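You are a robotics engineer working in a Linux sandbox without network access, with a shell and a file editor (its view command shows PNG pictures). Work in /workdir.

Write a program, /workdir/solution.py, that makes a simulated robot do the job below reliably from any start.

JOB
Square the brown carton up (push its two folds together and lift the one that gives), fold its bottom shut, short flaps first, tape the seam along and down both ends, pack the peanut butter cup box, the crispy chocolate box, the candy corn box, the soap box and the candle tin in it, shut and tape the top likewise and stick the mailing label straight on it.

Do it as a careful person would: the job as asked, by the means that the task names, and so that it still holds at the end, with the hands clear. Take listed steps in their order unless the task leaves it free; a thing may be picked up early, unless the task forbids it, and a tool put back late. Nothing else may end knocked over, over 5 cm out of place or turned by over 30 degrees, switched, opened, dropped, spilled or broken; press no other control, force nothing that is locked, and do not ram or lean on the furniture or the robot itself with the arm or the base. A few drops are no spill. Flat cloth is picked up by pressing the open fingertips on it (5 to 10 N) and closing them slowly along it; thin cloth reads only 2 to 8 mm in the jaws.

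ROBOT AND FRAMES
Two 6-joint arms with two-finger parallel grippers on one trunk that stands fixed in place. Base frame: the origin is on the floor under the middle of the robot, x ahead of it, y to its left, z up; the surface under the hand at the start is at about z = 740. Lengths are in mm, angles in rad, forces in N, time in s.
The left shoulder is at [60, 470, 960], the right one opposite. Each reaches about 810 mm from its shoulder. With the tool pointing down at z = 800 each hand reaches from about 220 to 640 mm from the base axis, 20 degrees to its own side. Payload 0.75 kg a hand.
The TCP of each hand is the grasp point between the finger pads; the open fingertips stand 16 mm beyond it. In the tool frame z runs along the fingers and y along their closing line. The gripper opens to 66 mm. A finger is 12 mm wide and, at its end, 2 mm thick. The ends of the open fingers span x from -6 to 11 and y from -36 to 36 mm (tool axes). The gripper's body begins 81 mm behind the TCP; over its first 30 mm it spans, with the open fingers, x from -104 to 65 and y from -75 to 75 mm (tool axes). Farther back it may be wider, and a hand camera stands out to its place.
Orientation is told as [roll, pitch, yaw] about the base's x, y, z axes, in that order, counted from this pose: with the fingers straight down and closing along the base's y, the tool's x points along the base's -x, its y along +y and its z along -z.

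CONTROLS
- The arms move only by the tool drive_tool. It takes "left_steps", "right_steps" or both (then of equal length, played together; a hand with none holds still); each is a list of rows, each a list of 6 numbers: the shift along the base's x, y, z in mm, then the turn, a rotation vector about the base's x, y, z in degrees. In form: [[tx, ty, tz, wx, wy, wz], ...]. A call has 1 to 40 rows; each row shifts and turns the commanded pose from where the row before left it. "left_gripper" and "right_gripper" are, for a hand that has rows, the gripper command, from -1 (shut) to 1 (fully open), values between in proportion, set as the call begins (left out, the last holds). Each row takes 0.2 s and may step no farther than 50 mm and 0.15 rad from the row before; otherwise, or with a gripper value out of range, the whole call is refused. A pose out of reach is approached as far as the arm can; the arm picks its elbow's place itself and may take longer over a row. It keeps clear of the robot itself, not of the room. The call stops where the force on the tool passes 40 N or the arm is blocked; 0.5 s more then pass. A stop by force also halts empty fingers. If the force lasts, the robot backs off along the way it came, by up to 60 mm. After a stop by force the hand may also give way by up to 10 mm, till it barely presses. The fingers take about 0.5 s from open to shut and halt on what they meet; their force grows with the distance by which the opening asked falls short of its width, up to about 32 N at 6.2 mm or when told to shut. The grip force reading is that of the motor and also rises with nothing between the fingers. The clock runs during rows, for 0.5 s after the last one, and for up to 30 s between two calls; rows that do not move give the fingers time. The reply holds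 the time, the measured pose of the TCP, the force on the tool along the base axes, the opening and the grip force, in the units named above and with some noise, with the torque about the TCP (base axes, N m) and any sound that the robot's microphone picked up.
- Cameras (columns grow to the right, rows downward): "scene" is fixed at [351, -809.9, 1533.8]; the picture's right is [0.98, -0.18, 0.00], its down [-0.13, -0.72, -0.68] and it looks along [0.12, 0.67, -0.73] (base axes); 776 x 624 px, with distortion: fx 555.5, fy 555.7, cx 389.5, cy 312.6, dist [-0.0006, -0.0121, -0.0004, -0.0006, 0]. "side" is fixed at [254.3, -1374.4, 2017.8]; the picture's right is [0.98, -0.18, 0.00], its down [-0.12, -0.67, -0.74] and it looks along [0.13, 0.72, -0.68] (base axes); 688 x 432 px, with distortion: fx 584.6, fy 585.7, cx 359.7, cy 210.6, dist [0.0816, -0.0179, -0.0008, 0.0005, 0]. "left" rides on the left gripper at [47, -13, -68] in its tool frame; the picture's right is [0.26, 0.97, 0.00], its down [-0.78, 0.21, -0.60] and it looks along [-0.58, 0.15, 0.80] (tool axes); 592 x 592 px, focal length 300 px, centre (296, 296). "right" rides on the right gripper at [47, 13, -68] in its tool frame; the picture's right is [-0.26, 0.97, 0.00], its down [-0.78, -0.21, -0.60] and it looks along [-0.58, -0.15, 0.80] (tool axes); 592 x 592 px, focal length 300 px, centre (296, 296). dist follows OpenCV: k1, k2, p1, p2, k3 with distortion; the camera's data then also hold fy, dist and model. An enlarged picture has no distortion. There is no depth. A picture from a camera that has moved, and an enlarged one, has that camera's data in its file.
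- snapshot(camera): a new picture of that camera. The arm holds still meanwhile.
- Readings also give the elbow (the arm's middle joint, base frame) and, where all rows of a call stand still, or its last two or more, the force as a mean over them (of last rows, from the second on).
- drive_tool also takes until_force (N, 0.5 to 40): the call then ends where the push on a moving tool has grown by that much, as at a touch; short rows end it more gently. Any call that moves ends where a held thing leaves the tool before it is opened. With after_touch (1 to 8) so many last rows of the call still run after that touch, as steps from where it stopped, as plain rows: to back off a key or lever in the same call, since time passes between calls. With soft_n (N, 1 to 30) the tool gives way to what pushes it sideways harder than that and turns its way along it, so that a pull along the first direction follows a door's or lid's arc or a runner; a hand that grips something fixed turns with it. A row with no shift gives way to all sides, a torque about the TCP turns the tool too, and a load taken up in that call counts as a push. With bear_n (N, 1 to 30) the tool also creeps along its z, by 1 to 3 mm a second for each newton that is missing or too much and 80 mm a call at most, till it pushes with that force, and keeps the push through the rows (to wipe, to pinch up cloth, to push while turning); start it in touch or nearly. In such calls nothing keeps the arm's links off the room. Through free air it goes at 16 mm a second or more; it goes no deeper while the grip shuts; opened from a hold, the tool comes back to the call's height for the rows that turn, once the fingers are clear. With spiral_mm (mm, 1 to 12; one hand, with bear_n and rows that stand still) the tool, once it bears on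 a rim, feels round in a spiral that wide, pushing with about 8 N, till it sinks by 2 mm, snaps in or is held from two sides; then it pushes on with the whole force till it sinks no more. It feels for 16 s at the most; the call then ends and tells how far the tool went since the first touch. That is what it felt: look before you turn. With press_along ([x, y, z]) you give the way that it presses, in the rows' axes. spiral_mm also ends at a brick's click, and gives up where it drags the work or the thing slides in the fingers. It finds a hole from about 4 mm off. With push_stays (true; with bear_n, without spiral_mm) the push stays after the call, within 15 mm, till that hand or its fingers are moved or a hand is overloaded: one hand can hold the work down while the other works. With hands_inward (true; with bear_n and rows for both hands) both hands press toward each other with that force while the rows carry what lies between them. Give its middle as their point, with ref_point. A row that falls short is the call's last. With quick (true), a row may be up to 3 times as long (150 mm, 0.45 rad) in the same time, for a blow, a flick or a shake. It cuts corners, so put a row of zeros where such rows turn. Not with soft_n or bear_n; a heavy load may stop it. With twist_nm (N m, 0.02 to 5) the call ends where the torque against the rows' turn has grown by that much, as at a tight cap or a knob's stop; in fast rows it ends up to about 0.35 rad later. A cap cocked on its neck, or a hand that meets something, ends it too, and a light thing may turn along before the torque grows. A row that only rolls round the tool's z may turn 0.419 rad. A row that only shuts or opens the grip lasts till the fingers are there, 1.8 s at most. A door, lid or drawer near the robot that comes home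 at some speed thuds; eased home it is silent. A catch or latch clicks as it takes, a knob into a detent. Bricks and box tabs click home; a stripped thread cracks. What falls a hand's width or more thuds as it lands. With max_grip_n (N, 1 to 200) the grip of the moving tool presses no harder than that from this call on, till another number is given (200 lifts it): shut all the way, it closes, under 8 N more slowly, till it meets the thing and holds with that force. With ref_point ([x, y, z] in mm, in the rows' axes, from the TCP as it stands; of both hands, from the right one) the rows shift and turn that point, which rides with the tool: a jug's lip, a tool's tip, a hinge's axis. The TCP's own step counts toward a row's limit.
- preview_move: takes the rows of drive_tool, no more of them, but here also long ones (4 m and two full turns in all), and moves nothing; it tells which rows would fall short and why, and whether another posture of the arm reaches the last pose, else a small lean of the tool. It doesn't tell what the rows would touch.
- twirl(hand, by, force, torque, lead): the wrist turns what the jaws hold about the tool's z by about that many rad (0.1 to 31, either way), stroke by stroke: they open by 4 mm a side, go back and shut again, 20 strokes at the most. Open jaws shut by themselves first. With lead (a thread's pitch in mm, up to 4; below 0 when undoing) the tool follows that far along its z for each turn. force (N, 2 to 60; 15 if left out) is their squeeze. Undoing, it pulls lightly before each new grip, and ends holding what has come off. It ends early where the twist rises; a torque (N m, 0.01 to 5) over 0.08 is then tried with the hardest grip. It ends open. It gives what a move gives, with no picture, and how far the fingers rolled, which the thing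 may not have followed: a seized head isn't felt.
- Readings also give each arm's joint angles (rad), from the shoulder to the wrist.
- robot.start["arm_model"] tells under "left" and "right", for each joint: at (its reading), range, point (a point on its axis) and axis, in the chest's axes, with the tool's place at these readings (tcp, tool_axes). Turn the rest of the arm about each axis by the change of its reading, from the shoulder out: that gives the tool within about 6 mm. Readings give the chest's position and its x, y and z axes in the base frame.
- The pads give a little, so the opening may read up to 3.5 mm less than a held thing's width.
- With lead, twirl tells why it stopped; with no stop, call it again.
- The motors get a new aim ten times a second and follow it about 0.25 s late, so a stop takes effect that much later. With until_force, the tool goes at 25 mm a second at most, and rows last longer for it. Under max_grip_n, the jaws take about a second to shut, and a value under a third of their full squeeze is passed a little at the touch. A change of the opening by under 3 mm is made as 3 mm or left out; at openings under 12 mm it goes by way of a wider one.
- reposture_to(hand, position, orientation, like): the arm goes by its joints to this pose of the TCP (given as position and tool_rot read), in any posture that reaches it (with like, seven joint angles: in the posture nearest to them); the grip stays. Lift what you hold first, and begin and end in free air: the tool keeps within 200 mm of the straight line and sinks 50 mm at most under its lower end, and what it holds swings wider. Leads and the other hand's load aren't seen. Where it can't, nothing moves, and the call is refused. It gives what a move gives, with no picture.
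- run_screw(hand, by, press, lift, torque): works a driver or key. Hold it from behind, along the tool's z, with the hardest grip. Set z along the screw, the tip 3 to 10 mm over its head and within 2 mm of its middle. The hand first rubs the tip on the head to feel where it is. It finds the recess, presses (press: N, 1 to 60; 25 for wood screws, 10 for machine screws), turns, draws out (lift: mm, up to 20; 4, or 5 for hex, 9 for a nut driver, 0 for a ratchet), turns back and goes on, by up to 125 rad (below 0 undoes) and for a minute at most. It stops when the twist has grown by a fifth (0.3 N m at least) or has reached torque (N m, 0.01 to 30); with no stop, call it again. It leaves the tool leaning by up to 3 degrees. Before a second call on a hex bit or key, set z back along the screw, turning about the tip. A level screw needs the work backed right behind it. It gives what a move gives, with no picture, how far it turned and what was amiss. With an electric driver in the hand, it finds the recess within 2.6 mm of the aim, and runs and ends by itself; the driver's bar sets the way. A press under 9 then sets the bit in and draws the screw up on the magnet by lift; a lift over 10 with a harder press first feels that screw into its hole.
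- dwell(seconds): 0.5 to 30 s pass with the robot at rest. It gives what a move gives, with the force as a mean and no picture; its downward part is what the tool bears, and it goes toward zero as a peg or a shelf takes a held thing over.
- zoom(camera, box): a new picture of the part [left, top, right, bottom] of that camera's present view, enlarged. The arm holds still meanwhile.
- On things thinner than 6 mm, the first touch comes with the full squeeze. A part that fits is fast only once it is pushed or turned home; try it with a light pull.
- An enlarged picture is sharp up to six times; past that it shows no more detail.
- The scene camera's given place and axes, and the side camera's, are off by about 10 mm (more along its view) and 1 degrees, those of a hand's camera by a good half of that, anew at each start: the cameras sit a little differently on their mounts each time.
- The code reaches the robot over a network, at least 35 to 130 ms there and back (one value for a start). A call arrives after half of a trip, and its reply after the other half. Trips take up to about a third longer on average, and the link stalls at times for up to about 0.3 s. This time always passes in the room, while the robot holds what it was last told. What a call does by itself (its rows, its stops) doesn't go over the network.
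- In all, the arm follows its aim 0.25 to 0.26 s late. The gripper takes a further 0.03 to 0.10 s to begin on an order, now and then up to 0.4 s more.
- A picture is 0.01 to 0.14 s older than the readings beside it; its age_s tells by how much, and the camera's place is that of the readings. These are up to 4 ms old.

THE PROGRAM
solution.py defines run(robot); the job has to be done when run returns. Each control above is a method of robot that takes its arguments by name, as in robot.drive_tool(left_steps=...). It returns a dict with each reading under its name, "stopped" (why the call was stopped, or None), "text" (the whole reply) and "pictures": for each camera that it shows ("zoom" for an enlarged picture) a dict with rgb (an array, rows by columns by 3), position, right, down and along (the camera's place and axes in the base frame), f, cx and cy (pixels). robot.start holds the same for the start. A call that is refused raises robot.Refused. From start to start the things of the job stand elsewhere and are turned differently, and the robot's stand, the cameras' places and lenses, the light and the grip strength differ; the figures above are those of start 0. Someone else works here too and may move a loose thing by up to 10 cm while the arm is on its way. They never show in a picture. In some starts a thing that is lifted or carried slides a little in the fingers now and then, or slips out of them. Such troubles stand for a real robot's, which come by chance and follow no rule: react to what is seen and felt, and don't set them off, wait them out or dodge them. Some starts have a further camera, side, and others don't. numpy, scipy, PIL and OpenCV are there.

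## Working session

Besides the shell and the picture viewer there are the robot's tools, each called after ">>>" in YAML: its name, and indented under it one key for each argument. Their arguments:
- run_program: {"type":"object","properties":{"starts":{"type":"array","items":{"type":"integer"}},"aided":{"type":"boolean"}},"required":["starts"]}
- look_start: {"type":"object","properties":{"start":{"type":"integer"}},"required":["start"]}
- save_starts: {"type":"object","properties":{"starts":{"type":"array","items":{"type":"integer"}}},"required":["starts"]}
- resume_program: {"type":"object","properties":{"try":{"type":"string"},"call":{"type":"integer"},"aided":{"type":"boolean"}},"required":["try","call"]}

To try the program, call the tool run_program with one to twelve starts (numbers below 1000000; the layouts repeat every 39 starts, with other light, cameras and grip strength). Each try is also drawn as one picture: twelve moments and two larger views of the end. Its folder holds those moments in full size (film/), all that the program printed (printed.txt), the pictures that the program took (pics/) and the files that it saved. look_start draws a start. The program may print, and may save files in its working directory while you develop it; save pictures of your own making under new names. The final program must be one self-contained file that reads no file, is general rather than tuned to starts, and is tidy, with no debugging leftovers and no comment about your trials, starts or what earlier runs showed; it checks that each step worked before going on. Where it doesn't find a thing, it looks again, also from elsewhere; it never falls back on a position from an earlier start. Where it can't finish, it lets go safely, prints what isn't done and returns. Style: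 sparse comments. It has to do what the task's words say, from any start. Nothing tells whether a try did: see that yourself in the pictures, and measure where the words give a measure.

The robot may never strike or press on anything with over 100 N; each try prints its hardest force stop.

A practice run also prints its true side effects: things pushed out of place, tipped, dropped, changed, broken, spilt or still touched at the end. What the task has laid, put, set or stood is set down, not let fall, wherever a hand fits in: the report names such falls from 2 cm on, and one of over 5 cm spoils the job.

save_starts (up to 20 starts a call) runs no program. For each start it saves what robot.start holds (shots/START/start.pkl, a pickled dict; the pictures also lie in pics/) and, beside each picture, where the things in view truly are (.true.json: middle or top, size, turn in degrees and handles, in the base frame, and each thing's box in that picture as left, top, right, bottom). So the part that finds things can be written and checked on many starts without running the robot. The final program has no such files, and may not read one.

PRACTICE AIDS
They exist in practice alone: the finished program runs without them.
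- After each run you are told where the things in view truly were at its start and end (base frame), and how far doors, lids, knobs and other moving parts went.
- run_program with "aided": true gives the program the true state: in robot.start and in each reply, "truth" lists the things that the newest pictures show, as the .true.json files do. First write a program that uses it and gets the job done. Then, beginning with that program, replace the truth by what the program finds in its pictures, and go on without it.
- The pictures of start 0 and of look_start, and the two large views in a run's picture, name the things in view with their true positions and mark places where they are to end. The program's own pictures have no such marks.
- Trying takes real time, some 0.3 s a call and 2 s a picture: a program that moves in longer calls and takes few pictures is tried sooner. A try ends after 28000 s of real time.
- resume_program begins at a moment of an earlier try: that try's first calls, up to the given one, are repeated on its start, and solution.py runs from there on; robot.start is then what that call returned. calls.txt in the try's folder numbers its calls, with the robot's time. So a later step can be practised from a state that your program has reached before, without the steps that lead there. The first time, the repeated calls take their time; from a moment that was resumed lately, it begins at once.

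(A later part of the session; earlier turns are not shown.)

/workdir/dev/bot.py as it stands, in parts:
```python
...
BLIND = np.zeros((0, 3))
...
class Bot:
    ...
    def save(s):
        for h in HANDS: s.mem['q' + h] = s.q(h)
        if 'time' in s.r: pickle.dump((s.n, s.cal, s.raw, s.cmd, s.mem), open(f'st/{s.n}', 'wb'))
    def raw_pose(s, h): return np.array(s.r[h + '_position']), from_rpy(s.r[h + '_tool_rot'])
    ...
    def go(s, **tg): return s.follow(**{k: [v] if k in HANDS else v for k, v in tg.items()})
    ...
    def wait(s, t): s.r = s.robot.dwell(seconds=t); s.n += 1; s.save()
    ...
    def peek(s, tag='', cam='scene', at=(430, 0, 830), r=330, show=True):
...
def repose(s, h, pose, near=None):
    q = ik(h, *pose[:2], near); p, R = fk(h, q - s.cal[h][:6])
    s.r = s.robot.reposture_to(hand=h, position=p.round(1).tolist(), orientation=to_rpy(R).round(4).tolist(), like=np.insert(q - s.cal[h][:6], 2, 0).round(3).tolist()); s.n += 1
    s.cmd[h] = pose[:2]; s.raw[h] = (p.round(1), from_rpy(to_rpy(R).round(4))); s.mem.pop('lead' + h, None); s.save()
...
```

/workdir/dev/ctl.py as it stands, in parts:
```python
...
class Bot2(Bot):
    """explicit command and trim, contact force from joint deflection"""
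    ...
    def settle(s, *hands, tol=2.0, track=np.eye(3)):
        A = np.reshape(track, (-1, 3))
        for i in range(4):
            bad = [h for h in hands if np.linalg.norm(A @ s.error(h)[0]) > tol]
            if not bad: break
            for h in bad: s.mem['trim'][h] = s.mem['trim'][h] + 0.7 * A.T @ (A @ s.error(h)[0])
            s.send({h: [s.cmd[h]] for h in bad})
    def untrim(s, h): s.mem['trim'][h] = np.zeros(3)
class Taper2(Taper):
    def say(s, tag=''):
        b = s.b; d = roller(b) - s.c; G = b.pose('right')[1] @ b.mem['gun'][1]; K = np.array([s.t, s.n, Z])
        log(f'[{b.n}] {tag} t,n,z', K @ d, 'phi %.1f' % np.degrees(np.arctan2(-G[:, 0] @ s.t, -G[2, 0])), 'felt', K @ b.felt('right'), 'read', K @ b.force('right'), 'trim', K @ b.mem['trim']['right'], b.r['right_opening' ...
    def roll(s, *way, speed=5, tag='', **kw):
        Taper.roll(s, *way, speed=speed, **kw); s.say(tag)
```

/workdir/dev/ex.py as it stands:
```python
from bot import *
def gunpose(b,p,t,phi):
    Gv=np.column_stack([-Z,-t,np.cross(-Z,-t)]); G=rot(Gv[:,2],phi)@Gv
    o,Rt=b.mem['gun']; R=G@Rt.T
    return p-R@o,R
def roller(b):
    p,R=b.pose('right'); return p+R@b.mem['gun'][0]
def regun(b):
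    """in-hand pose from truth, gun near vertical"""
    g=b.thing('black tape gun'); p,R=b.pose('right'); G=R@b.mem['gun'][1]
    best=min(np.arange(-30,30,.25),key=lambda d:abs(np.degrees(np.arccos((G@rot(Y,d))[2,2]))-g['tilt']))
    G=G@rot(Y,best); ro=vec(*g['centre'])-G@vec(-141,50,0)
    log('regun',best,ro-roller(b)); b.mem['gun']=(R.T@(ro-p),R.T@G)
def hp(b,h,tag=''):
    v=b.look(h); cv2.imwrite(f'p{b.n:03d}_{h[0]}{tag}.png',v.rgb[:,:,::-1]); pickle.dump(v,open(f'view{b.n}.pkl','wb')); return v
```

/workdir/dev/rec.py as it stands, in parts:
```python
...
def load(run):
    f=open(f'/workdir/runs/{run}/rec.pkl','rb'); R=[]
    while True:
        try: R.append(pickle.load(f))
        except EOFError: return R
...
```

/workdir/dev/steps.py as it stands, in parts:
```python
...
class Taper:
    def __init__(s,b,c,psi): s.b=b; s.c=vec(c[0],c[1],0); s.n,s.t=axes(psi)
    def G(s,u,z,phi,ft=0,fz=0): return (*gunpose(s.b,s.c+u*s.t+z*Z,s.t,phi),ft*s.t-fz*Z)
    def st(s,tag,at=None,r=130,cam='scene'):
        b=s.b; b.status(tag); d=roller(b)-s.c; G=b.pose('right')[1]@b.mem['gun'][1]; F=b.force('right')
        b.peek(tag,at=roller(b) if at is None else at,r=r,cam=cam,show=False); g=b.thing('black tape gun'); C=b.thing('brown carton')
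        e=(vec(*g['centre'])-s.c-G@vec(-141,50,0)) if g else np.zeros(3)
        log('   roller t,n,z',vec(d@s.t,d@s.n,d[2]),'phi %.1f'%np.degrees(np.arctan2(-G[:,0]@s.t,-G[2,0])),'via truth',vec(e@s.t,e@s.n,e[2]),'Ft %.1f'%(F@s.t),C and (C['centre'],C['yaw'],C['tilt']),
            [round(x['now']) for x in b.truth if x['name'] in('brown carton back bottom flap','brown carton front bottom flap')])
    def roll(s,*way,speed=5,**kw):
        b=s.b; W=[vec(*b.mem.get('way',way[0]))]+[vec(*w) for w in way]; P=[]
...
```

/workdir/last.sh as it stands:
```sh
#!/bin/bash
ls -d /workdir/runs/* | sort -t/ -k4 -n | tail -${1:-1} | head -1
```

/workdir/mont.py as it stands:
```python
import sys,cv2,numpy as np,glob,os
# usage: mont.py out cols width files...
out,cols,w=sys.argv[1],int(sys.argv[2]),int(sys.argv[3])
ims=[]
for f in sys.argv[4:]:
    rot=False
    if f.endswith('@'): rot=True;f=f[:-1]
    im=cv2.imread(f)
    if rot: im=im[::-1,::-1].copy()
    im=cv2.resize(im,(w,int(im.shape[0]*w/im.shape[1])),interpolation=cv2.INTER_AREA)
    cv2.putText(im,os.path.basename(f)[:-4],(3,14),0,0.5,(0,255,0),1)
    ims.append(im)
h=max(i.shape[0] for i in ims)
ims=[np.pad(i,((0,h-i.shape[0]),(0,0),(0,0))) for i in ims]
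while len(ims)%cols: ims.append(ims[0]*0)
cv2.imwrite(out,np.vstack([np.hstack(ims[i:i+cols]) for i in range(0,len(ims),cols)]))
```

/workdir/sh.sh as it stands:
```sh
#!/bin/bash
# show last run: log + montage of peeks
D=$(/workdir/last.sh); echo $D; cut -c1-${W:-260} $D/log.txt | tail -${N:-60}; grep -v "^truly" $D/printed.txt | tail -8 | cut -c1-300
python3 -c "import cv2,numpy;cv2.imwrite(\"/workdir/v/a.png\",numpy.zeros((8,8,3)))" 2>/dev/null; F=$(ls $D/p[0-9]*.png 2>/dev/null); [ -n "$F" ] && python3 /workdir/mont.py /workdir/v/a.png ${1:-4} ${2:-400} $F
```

View /workdir/v/a.png

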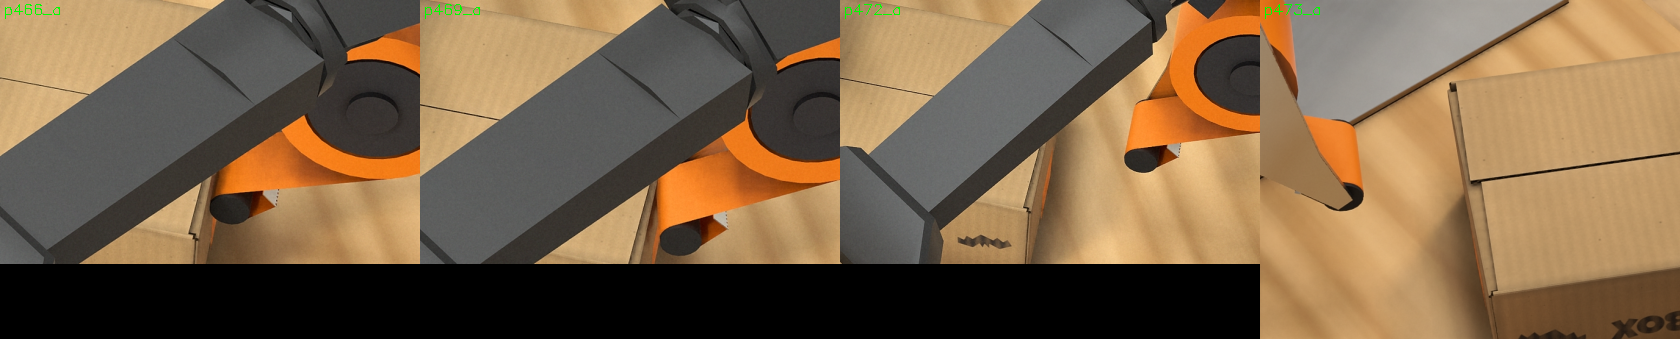

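```bash
cd /workdir
cat > /tmp/r.py <<'E'
import sys; sys.path.insert(0,'/workdir/dev'); import os; os.chdir('/tmp')
from steps import *
class B: mem={'gun':(vec(132.1,34.4,133.7),Rot.from_matrix([[0.652,0,0.758],[0,-1,0],[0.758,0,-0.652]]).as_matrix())}
for c,psi in (((398,-17),61),((398,-17),50),((398,-60),61),((398,-17),75),((480,0),55)):
  print(c,psi)
  T=Taper(B,c,psi)
  for top in (845,929):
    for u,z,phi in ((-136,top-66,-45),(-136,top-66,-30),(-136,top-66,-15),(-136,top,-45),(-136,top,-30),(-136,top,-15),(-110,top+12,0),(136,top+12,45),(136,top-66,45)):
        p,R,_=T.G(u,z,phi); q=ik('right',p,R); w=np.linalg.norm(p-200*R[:,2]-SHOULDER['right'])
        print('  ',top,u,z-top,phi,'w %.0f'%w,None if q is None else q.round(2).tolist(),end='' if phi!=-15 else '\n')
    print()
E
python3 /tmp/r.py
```

```text
(398, -17) 61
   845 -136 -66 -45 w 651 None   845 -136 -66 -30 w 612 None   845 -136 -66 -15 w 571 [0.42, 0.79, 0.88, 0.67, 1.07, -0.76]
   845 -136 0 -45 w 658 None   845 -136 0 -30 w 625 None   845 -136 0 -15 w 590 [0.42, 0.79, 0.66, 0.62, 1.25, -0.61]
   845 -110 12 0 w 548 [0.6, 0.49, 1.08, 0.37, 0.95, -0.58]   845 136 12 45 w 546 [1.62, 0.63, 1.1, -1.02, 1.21, 0.54]   845 136 -66 45 w 528 [1.62, 0.71, 1.22, -1.1, 1.11, 0.73]
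   929 -136 -66 -45 w 661 None   929 -136 -66 -30 w 630 None   929 -136 -66 -15 w 597 [0.42, 0.82, 0.55, 0.6, 1.32, -0.56]
   929 -136 0 -45 w 676 None   929 -136 0 -30 w 652 None   929 -136 0 -15 w 624 None
   929 -110 12 0 w 589 [0.6, 0.56, 0.67, 0.31, 1.26, -0.46]   929 136 12 45 w 576 [1.62, 0.62, 0.83, -0.96, 1.37, 0.3]   929 136 -66 45 w 547 [1.62, 0.62, 1.08, -1.02, 1.22, 0.52]
(398, -17) 50
   845 -136 -66 -45 w 580 [0.18, 1.02, 0.79, 1.04, 1.28, -0.68]   845 -136 -66 -30 w 548 [0.28, 0.76, 1.08, 0.89, 1.06, -0.76]   845 -136 -66 -15 w 519 [0.41, 0.57, 1.28, 0.69, 0.83, -0.73]
   845 -136 0 -45 w 587 [0.18, 0.96, 0.69, 1.01, 1.37, -0.54]   845 -136 0 -30 w 564 [0.28, 0.71, 0.95, 0.83, 1.18, -0.61]   845 -136 0 -15 w 540 [0.41, 0.52, 1.14, 0.6, 0.98, -0.58]
   845 -110 12 0 w 518 [0.63, 0.36, 1.29, 0.22, 0.81, -0.34]   845 136 12 45 w 611 None   845 136 -66 45 w 595 [1.58, 1.04, 0.58, -1.01, 1.4, 0.53]
   929 -136 -66 -45 w 591 [0.18, 0.95, 0.65, 1.0, 1.39, -0.49]   929 -136 -66 -30 w 569 [0.28, 0.7, 0.9, 0.81, 1.21, -0.57]   929 -136 -66 -15 w 547 [0.41, 0.52, 1.09, 0.58, 1.03, -0.54]
   929 -136 0 -45 w 607 None   929 -136 0 -30 w 593 [0.28, 0.74, 0.61, 0.76, 1.39, -0.38]   929 -136 0 -15 w 577 [0.41, 0.54, 0.82, 0.52, 1.23, -0.4]
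   929 -110 12 0 w 561 [0.63, 0.38, 0.97, 0.18, 1.1, -0.27]   929 136 12 45 w 638 None   929 136 -66 45 w 612 None
(398, -60) 61
   845 -136 -66 -45 w 642 None   845 -136 -66 -30 w 600 [0.25, 1.07, 0.48, 0.84, 1.41, -0.68]   845 -136 -66 -15 w 555 [0.35, 0.71, 1.02, 0.72, 1.07, -0.87]
   845 -136 0 -45 w 649 None   845 -136 0 -30 w 614 None   845 -136 0 -15 w 575 [0.35, 0.69, 0.84, 0.66, 1.23, -0.73]
   845 -110 12 0 w 527 [0.53, 0.4, 1.23, 0.43, 0.92, -0.69]   845 136 12 45 w 505 [1.63, 0.47, 1.37, -1.06, 1.16, 0.64]   845 136 -66 45 w 486 [1.63, 0.57, 1.48, -1.15, 1.07, 0.85]
   929 -136 -66 -45 w 652 None   929 -136 -66 -30 w 619 None   929 -136 -66 -15 w 582 [0.35, 0.7, 0.77, 0.65, 1.28, -0.68]
   929 -136 0 -45 w 667 None   929 -136 0 -30 w 641 None   929 -136 0 -15 w 610 None
   929 -110 12 0 w 570 [0.53, 0.43, 0.89, 0.37, 1.2, -0.56]   929 136 12 45 w 538 [1.63, 0.43, 1.16, -0.98, 1.29, 0.41]   929 136 -66 45 w 507 [1.63, 0.46, 1.36, -1.06, 1.17, 0.63]
(398, -17) 75
   845 -136 -66 -45 w 734 None   845 -136 -66 -30 w 687 None   845 -136 -66 -15 w 634 None
   845 -136 0 -45 w 740 None   845 -136 0 -30 w 699 None   845 -136 0 -15 w 652 None
   845 -110 12 0 w 589 [0.59, 0.73, 0.67, 0.47, 1.21, -0.76]   845 136 12 45 w 461 [1.64, 0.32, 1.61, -1.12, 0.93, 0.62]   845 136 -66 45 w 440 [1.64, 0.43, 1.72, -1.29, 0.85, 0.89]
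   929 -136 -66 -45 w 743 None   929 -136 -66 -30 w 704 None   929 -136 -66 -15 w 658 None
   929 -136 0 -45 w 756 None   929 -136 0 -30 w 723 None   929 -136 0 -15 w 683 None
   929 -110 12 0 w 627 None   929 136 12 45 w 496 [1.64, 0.25, 1.42, -0.97, 1.06, 0.36]   929 136 -66 45 w 463 [1.64, 0.31, 1.6, -1.11, 0.94, 0.6]
(480, 0) 55
   845 -136 -66 -45 w 696 None   845 -136 -66 -30 w 660 None   845 -136 -66 -15 w 622 None
   845 -136 0 -45 w 703 None   845 -136 0 -30 w 673 None   845 -136 0 -15 w 640 None
   845 -110 12 0 w 602 [0.55, 0.85, 0.43, 0.28, 1.2, -0.42]   845 136 12 45 w 601 [1.46, 0.98, 0.45, -0.94, 1.33, 0.24]   845 136 -66 45 w 585 [1.46, 0.97, 0.73, -1.01, 1.18, 0.48]
   929 -136 -66 -45 w 706 None   929 -136 -66 -30 w 677 None   929 -136 -66 -15 w 646 None
   929 -136 0 -45 w 720 None   929 -136 0 -30 w 698 None   929 -136 0 -15 w 672 None
   929 -110 12 0 w 639 None   929 136 12 45 w 629 None   929 136 -66 45 w 603 [1.46, 0.99, 0.41, -0.93, 1.35, 0.22]
```

```bash
cd /workdir; python3 - <<'E'
s=open('dev/ctl.py').read()
s+='''    skew=0
    def G(s,u,z,phi,ft=0,fz=0):
        p=s.c+u*s.t+z*Z; o,Rt=s.b.mem['gun']; R=rot(s.t,s.skew*min(1,max(0,-phi/30)))@gunpose(s.b,p,s.t,phi)[1]
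        return (p-R@o,R,ft*s.t-fz*Z)
def repose2(s,h,pose,near=None):
    repose(s,h,pose,near); s.raw[h]=s.raw_pose(h); s.untrim(h); s.save()
Bot2.repose=repose2
'''
open('dev/ctl.py','w').write(s)
E
cat > /tmp/r.py <<'E'
import sys; sys.path.insert(0,'/workdir/dev'); import os; os.chdir('/tmp')
from ctl import *
class B: mem={'gun':(vec(132.1,34.4,133.7),Rot.from_matrix([[0.652,0,0.758],[0,-1,0],[0.758,0,-0.652]]).as_matrix())}
T=Taper2(B,(398,-17),61)
for sk in (-20,-10,10,20):
    T.skew=sk
    for u,z,phi in ((-136,780,-45),(-136,845,-45),(-136,780,-30),(-136,845,-30)):
        p,R,_=T.G(u,z,phi); q=ik('right',p,R); w=np.linalg.norm(p-200*R[:,2]-SHOULDER['right'])
        print('  ',sk,z,phi,'w %.0f'%w,end='')
    print()
E
python3 /tmp/r.py; ls runs/050_start16/st | sort -n | tail -2
```

```text
   -20 780 -45 w 607   -20 845 -45 w 609   -20 780 -30 w 545   -20 845 -30 w 553
   -10 780 -45 w 626   -10 845 -45 w 631   -10 780 -30 w 576   -10 845 -30 w 587
   10 780 -45 w 679   10 845 -45 w 688   10 780 -30 w 651   10 845 -30 w 666
   20 780 -45 w 710   20 845 -45 w 719   20 780 -30 w 693   20 845 -30 w 707
471
474
```

```bash
cd /workdir; cat > solution.py <<'E'
import sys; sys.path.insert(0,'/workdir/dev')
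from ctl import *
def run(robot):
    b=Bot2(robot,'050_start16',474); b.watch=['black tape gun','C']
    T=Taper2(b,(397.5,-17),60.5); G,st,n,t,c,roll=T.G,T.st,T.n,T.t,T.c,T.roll
    top=845; z=top+12.5
    T.skew=-3
    roll((-160,top-66,-24,0,0),speed=12,track=BLIND); b.settle('right'); T.say('near')
    roll((-136,top-66,-24,2.5,0),track=[n,Z],tag='2N')
    roll((-136,top-42,-24,2.5,0),track=[n,Z])
    roll((-136,top-18,-24,2.5,0),track=[n,Z]); b.peek('a',at=roller(b),r=100,show=False)
    roll((-136,top-18,-24,0,0),(-160,top-18,-24,0,0),track=[n,Z],tag='off')
    T.skew=-20; b.go(right=G(-160,top-18,-24),speed=8)
    roll((-160,top-66,-40,0,0),speed=12,track=BLIND); b.settle('right'); T.say('near')
    roll((-136,top-66,-40,2.5,0),track=[n,Z],tag='2N')
    roll((-136,top-42,-40,2.5,0),track=[n,Z])
    roll((-136,top-18,-40,2.5,0),track=[n,Z]); b.peek('b',at=roller(b),r=100,show=False)
    roll((-136,top-18,-40,4,0),track=[n,Z],tag='4N')
    roll((-136,top-60,-40,4,0),track=[n,Z])
    roll((-136,top-10,-40,4,0),track=[n,Z])
    roll((-136,top-10,-40,0,0),(-160,top-10,-35,0,0),track=[n,Z],tag='off')
    roll((-190,top+30,0,0,0),speed=12,track=BLIND); b.peek('a',at=c-123*t+820*Z,r=130,cam='side');  b.peek('a',at=c-123*t+820*Z,r=130); b.wait(.5)
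E
python3 dev/mock.py
```

```text
Traceback (most recent call last):
  File "/workdir/dev/mock.py", line 45, in <module>
    r=Mock(); runpy.run_path('/workdir/solution.py')['run'](r); print('mock ok',round(r.t))
              ~~~~~~~~~~~~~~~~~~~~~~~~~~~~~~~~~~~~~~~~~~~~~^^^
  File "/workdir/solution.py", line 14, in run
    roll((-160,top-66,-40,0,0),speed=12,track=BLIND); b.settle('right'); T.say('near')
    ~~~~^^^^^^^^^^^^^^^^^^^^^^^^^^^^^^^^^^^^^^^^^^^^
  File "/workdir/dev/ctl.py", line 59, in roll
    Taper.roll(s, *way, speed=speed, **kw); s.say(tag)
    ~~~~~~~~~~^^^^^^^^^^^^^^^^^^^^^^^^^^^^
  File "/workdir/dev/steps.py", line 89, in roll
    return b.follow(right=P,**{'track':[s.n],**kw})
           ~~~~~~~~^^^^^^^^^^^^^^^^^^^^^^^^^^^^^^^^
  File "/workdir/dev/bot.py", line 121, in follow
    s.send({h: v[i:i + 40] for h, v in paths.items()}, **kw)
    ~~~~~~^^^^^^^^^^^^^^^^^^^^^^^^^^^^^^^^^^^^^^^^^^^^^^^^^^
  File "/workdir/dev/ctl.py", line 24, in send
    if margin(q) < 0: raise RuntimeError(f'{h} cannot reach {p} {R[:,2]} {q}')
                      ^^^^^^^^^^^^^^^^^^^^^^^^^^^^^^^^^^^^^^^^^^^^^^^^^^^^^^^^
RuntimeError: right cannot reach [ 650.1 -193.7  897.6] [-0.   0.9 -0.3] [ 0.1  1.3  0.5  1.3  1.4 -1. ]
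```

```bash
cd /workdir; sed -i 's/,-40,/,-36,/g; s/T.skew=-20/T.skew=-18/; s/-160,top-66,-36/-152,top-60,-36/; s/-136,top-66,-36/-136,top-60,-36/' solution.py; python3 dev/mock.py
```

```text
mock ok 43
```

>>> resume_program:
  try: "050_start16"
  call: 474
  aided: true

```text
start 16: the program crashed; ended at 897 s after 4 calls; force stops 0; side effects: parcel gun is still touched; parcel back top is still touched; parcel front top is still touched; picture: runs/051_start16/film.png
truly, at the start (base frame, mm): brown carton middle [439.0, 75.0, 742.0], turned -90.0 degrees; peanut butter cup box middle [611.0, 437.0, 760.0], turned -6.0 degrees; brown carton inside top [394.0, 75.0, 828.0], turned -90.0 degrees; crispy chocolate box middle [601.0, 345.0, 759.0], turned -4.0 degrees; candy corn box middle [477.0, 452.0, 761.0], turned -9.0 degrees; soap box middle [472.0, 359.0, 761.0], turned -6.0 degrees; candle tin middle [384.0, 408.0, 764.0], turned -96.0 degrees; mailing label middle [464.0, -469.0, 821.0], turned -90.0 degrees; brown carton back bottom flap middle [345.0, -95.0, 752.0], turned to 0.0 degrees (shut 90.0, open 0.0); brown carton front bottom flap middle [345.0, 75.0, 742.0], turned to 0.0 degrees (shut 90.0, open 0.0); brown carton left bottom flap middle [349.0, 110.0, 749.0], turned to 0.0 degrees (shut 90.0, open 0.0); brown carton back wall middle [439.0, -95.0, 752.0], turned to 178.0 degrees (shut 90.0, open 0.0); brown carton right bottom flap middle [349.0, -130.0, 745.0], turned to -0.0 degrees (shut 90.0, open 0.0); brown carton left wall middle [439.0, 110.0, 749.0], turned to 2.0 degrees (shut 90.0, open 0.0); brown carton right wall middle [439.0, -130.0, 745.0], turned to 2.0 degrees (shut 90.0, open 0.0);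 brown carton back top flap middle [533.0, -95.0, 752.0], turned to 0.0 degrees (shut 90.0, open 0.0)
truly, at the end (base frame, mm): brown carton middle [356.0, -94.0, 792.0], turned 150.0 degrees; mailing label middle [464.0, -469.0, 821.0], turned -90.0 degrees; brown carton right top flap middle [329.0, 24.0, 839.0], turned to 90.0 degrees (shut 90.0, open 0.0); black tape gun middle [605.0, -142.0, 892.0], turned 150.0 degrees; brown carton right wall middle [291.0, 44.0, 792.0], turned to 87.8 degrees (shut 90.0, open 0.0); brown carton back top flap middle [416.0, 23.0, 843.0], turned to 90.3 degrees (shut 90.0, open 0.0); brown carton front top flap middle [378.0, -56.0, 843.0], turned to 89.8 degrees (shut 90.0, open 0.0); brown carton back wall middle [437.0, 60.0, 792.0], turned to 92.2 degrees (shut 90.0, open 0.0); brown carton left top flap middle [464.0, -57.0, 839.0], turned to 90.2 degrees (shut 90.0, open 0.0); brown carton left wall middle [503.0, -77.0, 792.0], turned to 87.8 degrees (shut 90.0, open 0.0); carton leaflet middle [829.0, -10.0, 873.0], turned -90.0 degrees; tool board middle [459.0, -395.0, 743.0], turned -90.0 degrees; label feeder middle [490.0, -469.0, 783.0], turned -90.0 degrees; treat board middle [512.0, 403.0, 743.0], turned -96.0 degrees
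truly, parts that move: brown carton back bottom flap turns from 90 (shut) to 0 (open) degrees: 0 at the start, 0 to 0 on the way, 0 at the end; brown carton front bottom flap turns from 90 (shut) to 0 (open) degrees: 0 at the start, 0 to 90 on the way, 90 at the end; brown carton left bottom flap turns from 90 (shut) to 0 (open) degrees: 0 at the start, 0 to 0 on the way, 0 at the end; brown carton back wall turns from 90 (shut) to 0 (open) degrees: 178 at the start, 92.2 to 178 on the way, 92.2 at the end; brown carton right bottom flap turns from 90 (shut) to 0 (open) degrees: -0 at the start, -0 to -0 on the way, -0 at the end; brown carton left wall turns from 90 (shut) to 0 (open) degrees: 2 at the start, 2 to 87.8 on the way, 87.8 at the end; brown carton right wall turns from 90 (shut) to 0 (open) degrees: 2 at the start, 2 to 87.8 on the way, 87.8 at the end; brown carton back top flap turns from 90 (shut) to 0 (open) degrees: 0 at the start, 0 to 90.3 on the way, 90.3 at the end
Traceback (most recent call last):
  File "solution.py", line 11, in run
    roll((-136,top-18,-24,2.5,0),track=[n,Z]); b.peek('a',at=roller(b),r=100,show=False)
    ~~~~^^^^^^^^^^^^^^^^^^^^^^^^^^^^^^^^^^^^^
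  File "/workdir/dev/ctl.py", line 59, in roll
    Taper.roll(s, *way, speed=speed, **kw); s.say(tag)
    ~~~~~~~~~~^^^^^^^^^^^^^^^^^^^^^^^^^^^^
  File "/workdir/dev/steps.py", line 89, in roll
    return b.follow(right=P,**{'track':[s.n],**kw})
           ~~~~~~~~^^^^^^^^^^^^^^^^^^^^^^^^^^^^^^^^
  File "/workdir/dev/bot.py", line 121, in follow
    s.send({h: v[i:i + 40] for h, v in paths.items()}, **kw)
    ~~~~~~^^^^^^^^^^^^^^^^^^^^^^^^^^^^^^^^^^^^^^^^^^^^^^^^^^
  File "/workdir/dev/ctl.py", line 24, in send
    if margin(q) < 0: raise RuntimeError(f'{h} cannot reach {p} {R[:,2]} {q}')
                      ^^^^^^^^^^^^^^^^^^^^^^^^^^^^^^^^^^^^^^^^^^^^^^^^^^^^^^^^
RuntimeError: right cannot reach [ 612.7 -131.5  984.7] [ 0.1  0.7 -0.7] None
```

```bash
cd /workdir; W=230 ./sh.sh 4 420 | head -8
```

```text
/workdir/runs/051_start16
[474] resumed t=888.3 | l [332.9  17.4 847.3] e[-3.7  0.8  2.3] r0.7 F[ 0.4  0.5 10.7] o65.5 | r [ 607.1 -113.9 1043.6] e[-0.6 -5.  -3.2] r1.3 F[-3.1 -1.1 -6.5] o21.8
[475]  t,n,z [-154.4   -1.9  783.3] phi -26.7 felt [-0.5  1.3  1.2] read [ 7.4 -7.5 -3.8] trim [-6.6 -5.2  7.7] 21.8 
[476] near t,n,z [-158.8   -0.4  780.3] phi -26.6 felt [0.2 0.  1.6] read [ 5.8 -4.8 -4.3] trim [-10.5  -3.9   4.7] 21.8 
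[477] 2N t,n,z [-136.1   -2.9  756.4] phi -30.3 felt [-4.6  0.5  4.4] read [-28.8  23.4  -5.7] trim [-10.5  -1.9  20.6] 21.8 rip
[478]  t,n,z [-126.3    0.1  796.9] phi -29.3 felt [-4.   3.1  2.2] read [-8.   3.9 -8.9] trim [-10.5  -1.9  24.8] 22.5 rip
           ~~~~~~~~^^^^^^^^^^^^^^^^^^^^^^^^^^^^^^^^
  File "/workdir/dev/bot.py", line 121, in follow
```

```bash
cd /workdir; ls runs/051_start16/film; python3 - <<'E'
import cv2,glob,numpy as np
a=cv2.imread('runs/051_start16/film.png'); print(a.shape)
h=a.shape[0]; cv2.imwrite('v/a.png',a[h//2:])
E
```

```text
00_830s.png
01_830s.png
02_830s.png
03_875s.png
04_875s.png
05_875s.png
06_875s.png
07_875s.png
08_875s.png
09_897s.png
10_897s.png
11_897s.png
(1000, 1280, 3)
```

View /workdir/v/a.png

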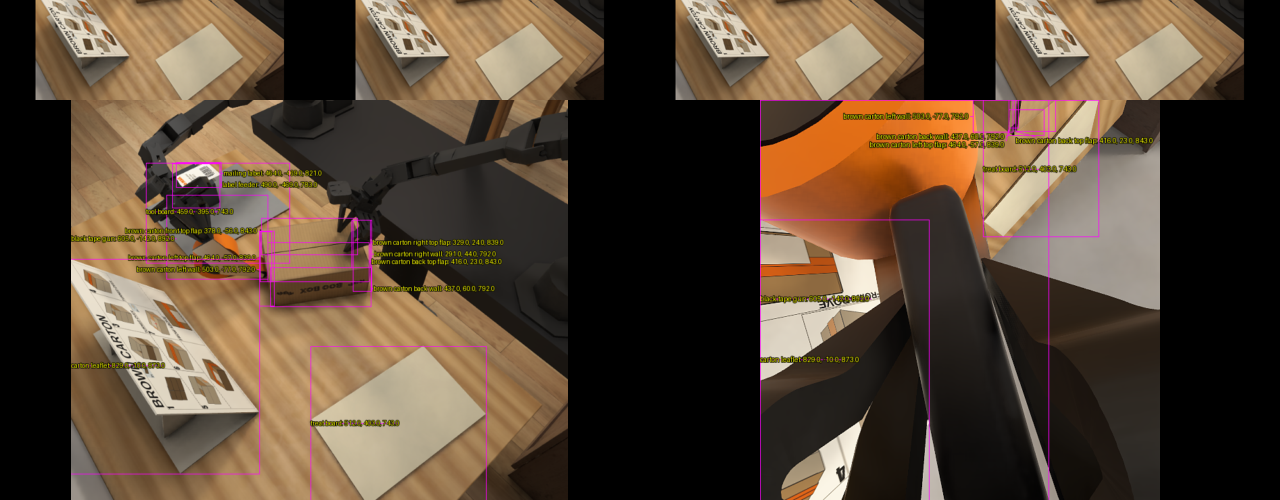

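```bash
cd /workdir; cat > solution.py <<'E'
import sys; sys.path.insert(0,'/workdir/dev')
from ctl import *
def run(robot):
    b=Bot2(robot,'051_start16',478); b.watch=['black tape gun','C']
    T=Taper2(b,(397,-17),60.5); G,st,n,t,c,roll=T.G,T.st,T.n,T.t,T.c,T.roll
    top=845; z=top+12.5
    T.skew=-6; b.mem['trim']['right']=vec(-6,-2,10)
    def see(tag): b.peek(tag,at=c-123*t+800*Z,r=90,cam='side',show=False)
    roll((-136,top-45,-22,0,0),(-165,top-45,-15,0,0),track=BLIND,tag='off'); see('a')
    for phi,z0,z1 in ((-12,-50,-15),(-18,-50,-15),(-24,-50,-15)):
        T.skew=-10
        roll((-150,top+z0,phi,0,0),track=[n,Z,t]); roll((-136,top+z0,phi,2.5,0),track=[n,Z],tag='in'); roll((-136,top+(z0+z1)/2,phi,2.5,0),track=[n,Z]); roll((-136,top+z1,phi,2.5,0),track=[n,Z])
        roll((-136,top+z1,phi,0,0),(-165,top+z1,phi,0,0),track=BLIND,tag='off'); see('b')
    b.wait(.5)
E
python3 dev/mock.py
```

```text
  call 479  right step 0.35 margin 0.20 q [0.37, 0.74, 0.85, 0.72, 1.11, -0.76]
mock ok 30
```

>>> resume_program:
  try: "051_start16"
  call: 478
  aided: true

```text
start 16: the program crashed; ended at 898 s after 1 calls; force stops 1, the hardest at 40 N; side effects: parcel gun is still touched; parcel back top is still touched; parcel front top is still touched; picture: runs/052_start16/film.png
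truly, at the start (base frame, mm): brown carton middle [439.0, 75.0, 742.0], turned -90.0 degrees; peanut butter cup box middle [611.0, 437.0, 760.0], turned -6.0 degrees; brown carton inside top [394.0, 75.0, 828.0], turned -90.0 degrees; crispy chocolate box middle [601.0, 345.0, 759.0], turned -4.0 degrees; candy corn box middle [477.0, 452.0, 761.0], turned -9.0 degrees; soap box middle [472.0, 359.0, 761.0], turned -6.0 degrees; candle tin middle [384.0, 408.0, 764.0], turned -96.0 degrees; mailing label middle [464.0, -469.0, 821.0], turned -90.0 degrees; brown carton back bottom flap middle [345.0, -95.0, 752.0], turned to 0.0 degrees (shut 90.0, open 0.0); brown carton front bottom flap middle [345.0, 75.0, 742.0], turned to 0.0 degrees (shut 90.0, open 0.0); brown carton left bottom flap middle [349.0, 110.0, 749.0], turned to 0.0 degrees (shut 90.0, open 0.0); brown carton back wall middle [439.0, -95.0, 752.0], turned to 178.0 degrees (shut 90.0, open 0.0); brown carton right bottom flap middle [349.0, -130.0, 745.0], turned to -0.0 degrees (shut 90.0, open 0.0); brown carton left wall middle [439.0, 110.0, 749.0], turned to 2.0 degrees (shut 90.0, open 0.0); brown carton right wall middle [439.0, -130.0, 745.0], turned to 2.0 degrees (shut 90.0, open 0.0); brown carton back top flap middle [533.0, -95.0, 752.0], turned to 0.0 degrees (shut 90.0, open 0.0)
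truly, at the end (base frame, mm): brown carton middle [351.0, -94.0, 792.0], turned 149.0 degrees; mailing label middle [464.0, -469.0, 821.0], turned -90.0 degrees; brown carton right top flap middle [326.0, 24.0, 839.0], turned to 89.7 degrees (shut 90.0, open 0.0); black tape gun middle [602.0, -154.0, 852.0], turned 148.0 degrees; brown carton right wall middle [288.0, 45.0, 792.0], turned to 87.8 degrees (shut 90.0, open 0.0); brown carton back top flap middle [412.0, 22.0, 843.0], turned to 89.8 degrees (shut 90.0, open 0.0); brown carton front top flap middle [373.0, -57.0, 844.0], turned to 89.3 degrees (shut 90.0, open 0.0); brown carton back wall middle [435.0, 59.0, 792.0], turned to 92.2 degrees (shut 90.0, open 0.0); brown carton left top flap middle [460.0, -59.0, 839.0], turned to 90.2 degrees (shut 90.0, open 0.0); brown carton left wall middle [498.0, -80.0, 792.0], turned to 87.8 degrees (shut 90.0, open 0.0); carton leaflet middle [829.0, -10.0, 873.0], turned -90.0 degrees; tool board middle [459.0, -395.0, 743.0], turned -90.0 degrees; label feeder middle [490.0, -469.0, 783.0], turned -90.0 degrees; treat board middle [512.0, 403.0, 743.0], turned -96.0 degrees
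truly, parts that move: brown carton back bottom flap turns from 90 (shut) to 0 (open) degrees: 0 at the start, 0 to 0 on the way, 0 at the end; brown carton front bottom flap turns from 90 (shut) to 0 (open) degrees: 0 at the start, 0 to 0 on the way, 0 at the end; brown carton left bottom flap turns from 90 (shut) to 0 (open) degrees: 0 at the start, 0 to 0 on the way, 0 at the end; brown carton back wall turns from 90 (shut) to 0 (open) degrees: 178 at the start, 92.2 to 178 on the way, 92.2 at the end; brown carton right bottom flap turns from 90 (shut) to 0 (open) degrees: -0 at the start, -0 to -0 on the way, -0 at the end; brown carton left wall turns from 90 (shut) to 0 (open) degrees: 2 at the start, 2 to 87.8 on the way, 87.8 at the end; brown carton right wall turns from 90 (shut) to 0 (open) degrees: 2 at the start, 2 to 87.8 on the way, 87.8 at the end; brown carton back top flap turns from 90 (shut) to 0 (open) degrees: 0 at the start, 0 to 90.3 on the way, 89.8 at the end
Traceback (most recent call last):
  File "solution.py", line 9, in run
    roll((-136,top-45,-22,0,0),(-165,top-45,-15,0,0),track=BLIND,tag='off'); see('a')
    ~~~~^^^^^^^^^^^^^^^^^^^^^^^^^^^^^^^^^^^^^^^^^^^^^^^^^^^^^^^^^^^^^^^^^^^
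  File "/workdir/dev/ctl.py", line 59, in roll
    Taper.roll(s, *way, speed=speed, **kw); s.say(tag)
    ~~~~~~~~~~^^^^^^^^^^^^^^^^^^^^^^^^^^^^
  File "/workdir/dev/steps.py", line 89, in roll
    return b.follow(right=P,**{'track':[s.n],**kw})
           ~~~~~~~~^^^^^^^^^^^^^^^^^^^^^^^^^^^^^^^^
  File "/workdir/dev/bot.py", line 121, in follow
    s.send({h: v[i:i + 40] for h, v in paths.items()}, **kw)
    ~~~~~~^^^^^^^^^^^^^^^^^^^^^^^^^^^^^^^^^^^^^^^^^^^^^^^^^^
  File "/workdir/dev/ctl.py", line 44, in send
    if s.r['stopped'] and 'until_force' not in kw: raise RuntimeError('stopped')
                                                   ^^^^^^^^^^^^^^^^^^^^^^^^^^^^^
RuntimeError: stopped
```

```bash
cd /workdir
cat > solution.py <<'E'
import sys; sys.path.insert(0,'/workdir/dev')
from ctl import *
def run(robot):
    b=Bot2(robot,'050_start16',474); b.watch=['black tape gun','C']
    s=pickle.load(open('/workdir/runs/048_start16/st/445','rb')); pa,Ra=s[2]['right']; pm,Rm=fk('right',s[4]['qright'])
    b.raw['right']=(b.raw['right'][0]+pm-pa,b.raw['right'][1]@Ra.T@Rm); b.untrim('right')
    T=Taper2(b,(397.5,-17),60.5); G,st,n,t,c,roll=T.G,T.st,T.n,T.t,T.c,T.roll
    top=845; z=top+12.5
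    roll((-125,z+15,25,0,0),speed=12,track=BLIND); roll((-118,z+6,30,0,0),track=[n,t])
    roll((-118,z,30,0,2),tag='2N'); roll((-100,z,30,0,2)); roll((-100,z,30,0,4),tag='4N'); roll((-70,z,30,0,4)); roll((-70,z,30,0,6),tag='6N'); roll((-45,z,30,0,6)); roll((-45,z,30,0,0),(-45,z+15,30,0,0),tag='up')
    b.go(left=(b.cmd['left'][0]+Z*30+t*30,b.cmd['left'][1])); b.go(left=(vec(400,250,1000),R0)); b.peek('a',at=c+840*Z,r=170,cam='side')
    for u,phi,F in ((-28,80,2.5),(2,70,2.5),(32,60,2.5),(62,45,0.8),(92,45,1.6)):
        roll((u,z+12,phi,0,0),speed=10,track=[n,t]); roll((u,z+5,phi,0,0),track=[n,t,Z]); roll((u,z,phi,0,F),tag='in'); roll((u+24,z,phi,0,F),tag='   roll'); roll((u+24,z,phi,0,0),(u+24,z+15,phi,0,0),track=BLIND,tag='up')
        b.peek('b',at=c+840*Z,r=170,show=False)
    b.wait(.5)
E
python3 dev/mock.py -v | awk '{print $2,$3,$7,$9,$10,$11,$12,$13,$14}' | awk 'NR%4==0'
```

```text
478 right 0.91 [1.03, 0.3, 1.43, -0.67, 0.72, 0.12]
482 right 0.86 [1.15, 0.36, 1.37, -0.69, 0.81, 0.26]
487 right 0.43 [1.57, 0.79, 1.35, -1.71, 1.36, 0.68]
491 right 0.34 [1.59, 0.83, 1.3, -1.68, 1.37, 0.68]
496 right 0.42 [1.62, 0.81, 1.27, -1.48, 1.32, 0.72]
501 right 0.55 [1.59, 0.67, 1.36, -1.37, 1.21, 0.74]
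506 right 0.68 [1.55, 0.54, 1.32, -1.2, 1.1, 0.63]
511 right 0.64 [1.6, 0.58, 1.22, -1.16, 1.18, 0.59]
515 right 0.57 [1.63, 0.62, 1.08, -1.15, 1.25, 0.55]
```

>>> resume_program:
  try: "050_start16"
  call: 474
  aided: true

```text
start 16: the program ran to its end; ended at 957 s after 43 calls; force stops 0; side effects: parcel gun is still touched; picture: runs/053_start16/film.png
truly, at the start (base frame, mm): brown carton middle [439.0, 75.0, 742.0], turned -90.0 degrees; peanut butter cup box middle [611.0, 437.0, 760.0], turned -6.0 degrees; brown carton inside top [394.0, 75.0, 828.0], turned -90.0 degrees; crispy chocolate box middle [601.0, 345.0, 759.0], turned -4.0 degrees; candy corn box middle [477.0, 452.0, 761.0], turned -9.0 degrees; soap box middle [472.0, 359.0, 761.0], turned -6.0 degrees; candle tin middle [384.0, 408.0, 764.0], turned -96.0 degrees; mailing label middle [464.0, -469.0, 821.0], turned -90.0 degrees; brown carton back bottom flap middle [345.0, -95.0, 752.0], turned to 0.0 degrees (shut 90.0, open 0.0); brown carton front bottom flap middle [345.0, 75.0, 742.0], turned to 0.0 degrees (shut 90.0, open 0.0); brown carton left bottom flap middle [349.0, 110.0, 749.0], turned to 0.0 degrees (shut 90.0, open 0.0); brown carton back wall middle [439.0, -95.0, 752.0], turned to 178.0 degrees (shut 90.0, open 0.0); brown carton right bottom flap middle [349.0, -130.0, 745.0], turned to -0.0 degrees (shut 90.0, open 0.0); brown carton left wall middle [439.0, 110.0, 749.0], turned to 2.0 degrees (shut 90.0, open 0.0); brown carton right wall middle [439.0, -130.0, 745.0], turned to 2.0 degrees (shut 90.0, open 0.0); brown carton back top flap middle [533.0, -95.0, 752.0], turned to 0.0 degrees (shut 90.0, open 0.0)
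truly, at the end (base frame, mm): brown carton middle [355.0, -92.0, 792.0], turned 150.0 degrees; mailing label middle [464.0, -469.0, 821.0], turned -90.0 degrees; black tape gun middle [237.0, 72.0, 1007.0], turned -32.0 degrees; brown carton right top flap middle [329.0, 26.0, 839.0], turned to 89.8 degrees (shut 90.0, open 0.0); brown carton right wall middle [291.0, 46.0, 792.0], turned to 87.8 degrees (shut 90.0, open 0.0); brown carton back top flap middle [415.0, 24.0, 843.0], turned to 90.1 degrees (shut 90.0, open 0.0); brown carton back wall middle [437.0, 61.0, 792.0], turned to 92.2 degrees (shut 90.0, open 0.0); brown carton front top flap middle [377.0, -55.0, 843.0], turned to 90.1 degrees (shut 90.0, open 0.0); treat board middle [512.0, 403.0, 743.0], turned -96.0 degrees; brown carton left top flap middle [463.0, -56.0, 839.0], turned to 90.2 degrees (shut 90.0, open 0.0); brown carton left wall middle [502.0, -77.0, 792.0], turned to 87.8 degrees (shut 90.0, open 0.0)
truly, parts that move: brown carton back bottom flap turns from 90 (shut) to 0 (open) degrees: 0 at the start, 0 to 0 on the way, 0 at the end; brown carton front bottom flap turns from 90 (shut) to 0 (open) degrees: 0 at the start, 0 to 90 on the way, 90 at the end; brown carton left bottom flap turns from 90 (shut) to 0 (open) degrees: 0 at the start, 0 to 0 on the way, 0 at the end; brown carton back wall turns from 90 (shut) to 0 (open) degrees: 178 at the start, 92.2 to 178 on the way, 92.2 at the end; brown carton right bottom flap turns from 90 (shut) to 0 (open) degrees: -0 at the start, -0 to -0 on the way, -0 at the end; brown carton left wall turns from 90 (shut) to 0 (open) degrees: 2 at the start, 2 to 87.8 on the way, 87.8 at the end; brown carton right wall turns from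 90 (shut) to 0 (open) degrees: 2 at the start, 2 to 87.8 on the way, 87.8 at the end; brown carton back top flap turns from 90 (shut) to 0 (open) degrees: 0 at the start, 0 to 90.3 on the way, 90.1 at the end
```

```bash
cd /workdir; W=230 ./sh.sh 6 320 | sed -E 's/read \[[^]]*\]//'
```

```text
/workdir/runs/053_start16
[474] resumed t=888.3 | l [332.9  17.4 847.3] e[-3.7  0.8  2.3] r0.7 F[ 0.4  0.5 10.7] o65.5 | r [ 607.1 -113.9 1043.6] e[-0.6 -5.  -3.2] r1.3 F[-3.1 -1.1 -6.5] o21.8
[475]  t,n,z [-131.1   -1.4  866.1] phi 26.7 felt [ 3.8 -7.7 12.4]  trim [0. 0. 0.] 21.8 
[476]  t,n,z [-126.1   -0.9  861.6] phi 32.5 felt [ 3.3 -6.3  9.7]  trim [5.7 0.6 0. ] 21.8 
[477] 2N t,n,z [-125.8   -5.5  852.8] phi 32.7 felt [ 2.2 -5.6  9.2]  trim [5.7 4.5 0. ] 21.8 
[478]  t,n,z [-122.3  -11.3  855.7] phi 33.8 felt [ 1.  -6.9  6.7]  trim [ 5.7 12.4  0. ] 21.8 
[479] 4N t,n,z [-100.4   10.4  858.5] phi 31.7 felt [ 2.5 -6.5 10.5]  trim [5.7 5.1 0. ] 21.8 rip
[480]  t,n,z [-73.   -2.4 858.9] phi 32.4 felt [ 3.  -9.1 12.2]  trim [5.7 6.8 0. ] 21.8 rip, rip
[481] 6N t,n,z [-68.9  -0.4 856.7] phi 31.2 felt [ 2.6 -8.1 12.5]  trim [5.7 7.1 0. ] 22.0 
[482]  t,n,z [-46.7   0.1 856.8] phi 31.1 felt [ 1.5 -8.  10.4]  trim [5.7 7.1 0. ] 22.0 rip
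[483] up t,n,z [-51.8   4.5 872.1] phi 33.1 felt [ 1.6 -4.   6.8]  trim [5.7 3.9 0. ] 21.8 
      C [355.0, -92.0, 792.0] y150.0 t90, back T=90, back wall=92, black tape gun [417.0, -21.0, 1020.0] y-36.0 t87, front B=90, front T=90, left T=90, left wall=88, right T=90, right wall=88
[487]  t,n,z [-23.5  10.4 889.8] phi 84.1 felt [ 0.4 -1.2  2.7]  trim [ 2.5 -3.3  0. ] 21.8 
[488]  t,n,z [-26.2   4.  876.1] phi 83.7 felt [ 0.4 -1.1  2.6]  trim [ 1.3 -6.1 -9.5] 21.8 
[489] in t,n,z [-28.4  -8.  854.3] phi 82.4 felt [ 0.9 -3.4  5.5]  trim [ 1.3 -0.5 -9.5] 22.0 
[490]    roll t,n,z [ -6.8  -3.4 853.2] phi 82.6 felt [ 0.3 -2.9  5. ]  trim [ 1.3  1.9 -9.5] 21.8 
[491] up t,n,z [ -5.    8.8 871.9] phi 84.4 felt [ 0.1 -0.5  2.3]  trim [ 1.3  1.9 -9.5] 21.8 
[493]  t,n,z [ -3.    9.2 872.2] phi 75.0 felt [ 0.4 -1.2  3. ]  trim [ 4.8 -4.5 -9.5] 21.8 
[494]  t,n,z [  2.8   5.5 866.2] phi 74.3 felt [ 0.3 -1.2  2.8]  trim [  4.3  -8.4 -12.1] 21.8 
[495] in t,n,z [  3.6  -6.5 853.5] phi 74.0 felt [ 0.9 -3.9  6.4]  trim [  4.3  -3.8 -12.1] 22.0 
[496]    roll t,n,z [ 24.   -7.  852.7] phi 72.7 felt [ 0.1 -3.6  5.4]  trim [  4.3   1.1 -12.1] 22.0 
[497] up t,n,z [ 23.1   9.  876.8] phi 74.5 felt [ 0.2 -1.2  2.9]  trim [  4.3   1.1 -12.1] 21.8 
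[499]  t,n,z [ 25.9   9.  868.9] phi 65.0 felt [ 0.4 -1.4  3.3]  trim [  8.5  -5.2 -12.1] 21.8 
[500]  t,n,z [ 31.9   2.3 860.4] phi 64.5 felt [ 0.4 -1.8  3.2]  trim [  8.6  -6.9 -10.7] 21.8 
[501] in t,n,z [ 33.8  -4.6 855.8] phi 64.4 felt [ 0.7 -5.   7.2]  trim [  8.6  -3.7 -10.7] 22.0 snap, rip
[502]    roll t,n,z [ 56.3  -6.6 854.6] phi 63.0 felt [-0.  -4.5  6. ]  trim [  8.6   1.  -10.7] 22.0 
[503] up t,n,z [ 54.6   7.4 875.7] phi 64.4 felt [ 0.3 -1.3  3. ]  trim [  8.6   1.  -10.7] 21.8 
[505]  t,n,z [ 56.2   6.5 865. ] phi 49.8 felt [ 0.5 -2.5  4.3]  trim [ 12.6  -3.6 -10.7] 21.8 
[506]  t,n,z [ 59.9   3.4 859.8] phi 49.8 felt [ 0.3 -2.8  4.3]  trim [14.1 -6.  -8.8] 21.8 
[507] in t,n,z [ 60.2   1.1 858.9] phi 50.3 felt [ 0.3 -4.5  6.1]  trim [14.1 -6.7 -8.8] 21.8 rip
[508]    roll t,n,z [ 85.5  -4.6 859.3] phi 49.2 felt [ 0.1 -3.3  4.9]  trim [14.1 -3.5 -8.8] 21.8 
[509] up t,n,z [ 86.    2.5 879.5] phi 49.1 felt [ 0.2 -3.2  4.3]  trim [14.1 -3.5 -8.8] 21.8 
[511]  t,n,z [ 94.8   2.4 879.4] phi 48.7 felt [ 0.2 -3.2  4.3]  trim [12.2 -5.3 -8.8] 21.8 
[512]  t,n,z [ 91.7   2.3 866.1] phi 49.0 felt [ 0.4 -2.6  4.2]  trim [ 12.4  -6.9 -11.3] 21.8 
[513] in t,n,z [ 89.9  -2.2 859.1] phi 49.8 felt [ 0.3 -5.1  7. ]  trim [ 12.4  -5.4 -11.3] 21.8 rip
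[514]    roll t,n,z [111.8  -3.8 858.2] phi 49.3 felt [-0.5 -4.4  5.7]  trim [ 12.4  -2.7 -11.3] 21.8 
[515] up t,n,z [114.3   4.2 878.1] phi 49.1 felt [-0.  -2.9  4.1]  trim [ 12.4  -2.7 -11.3] 21.8 
```

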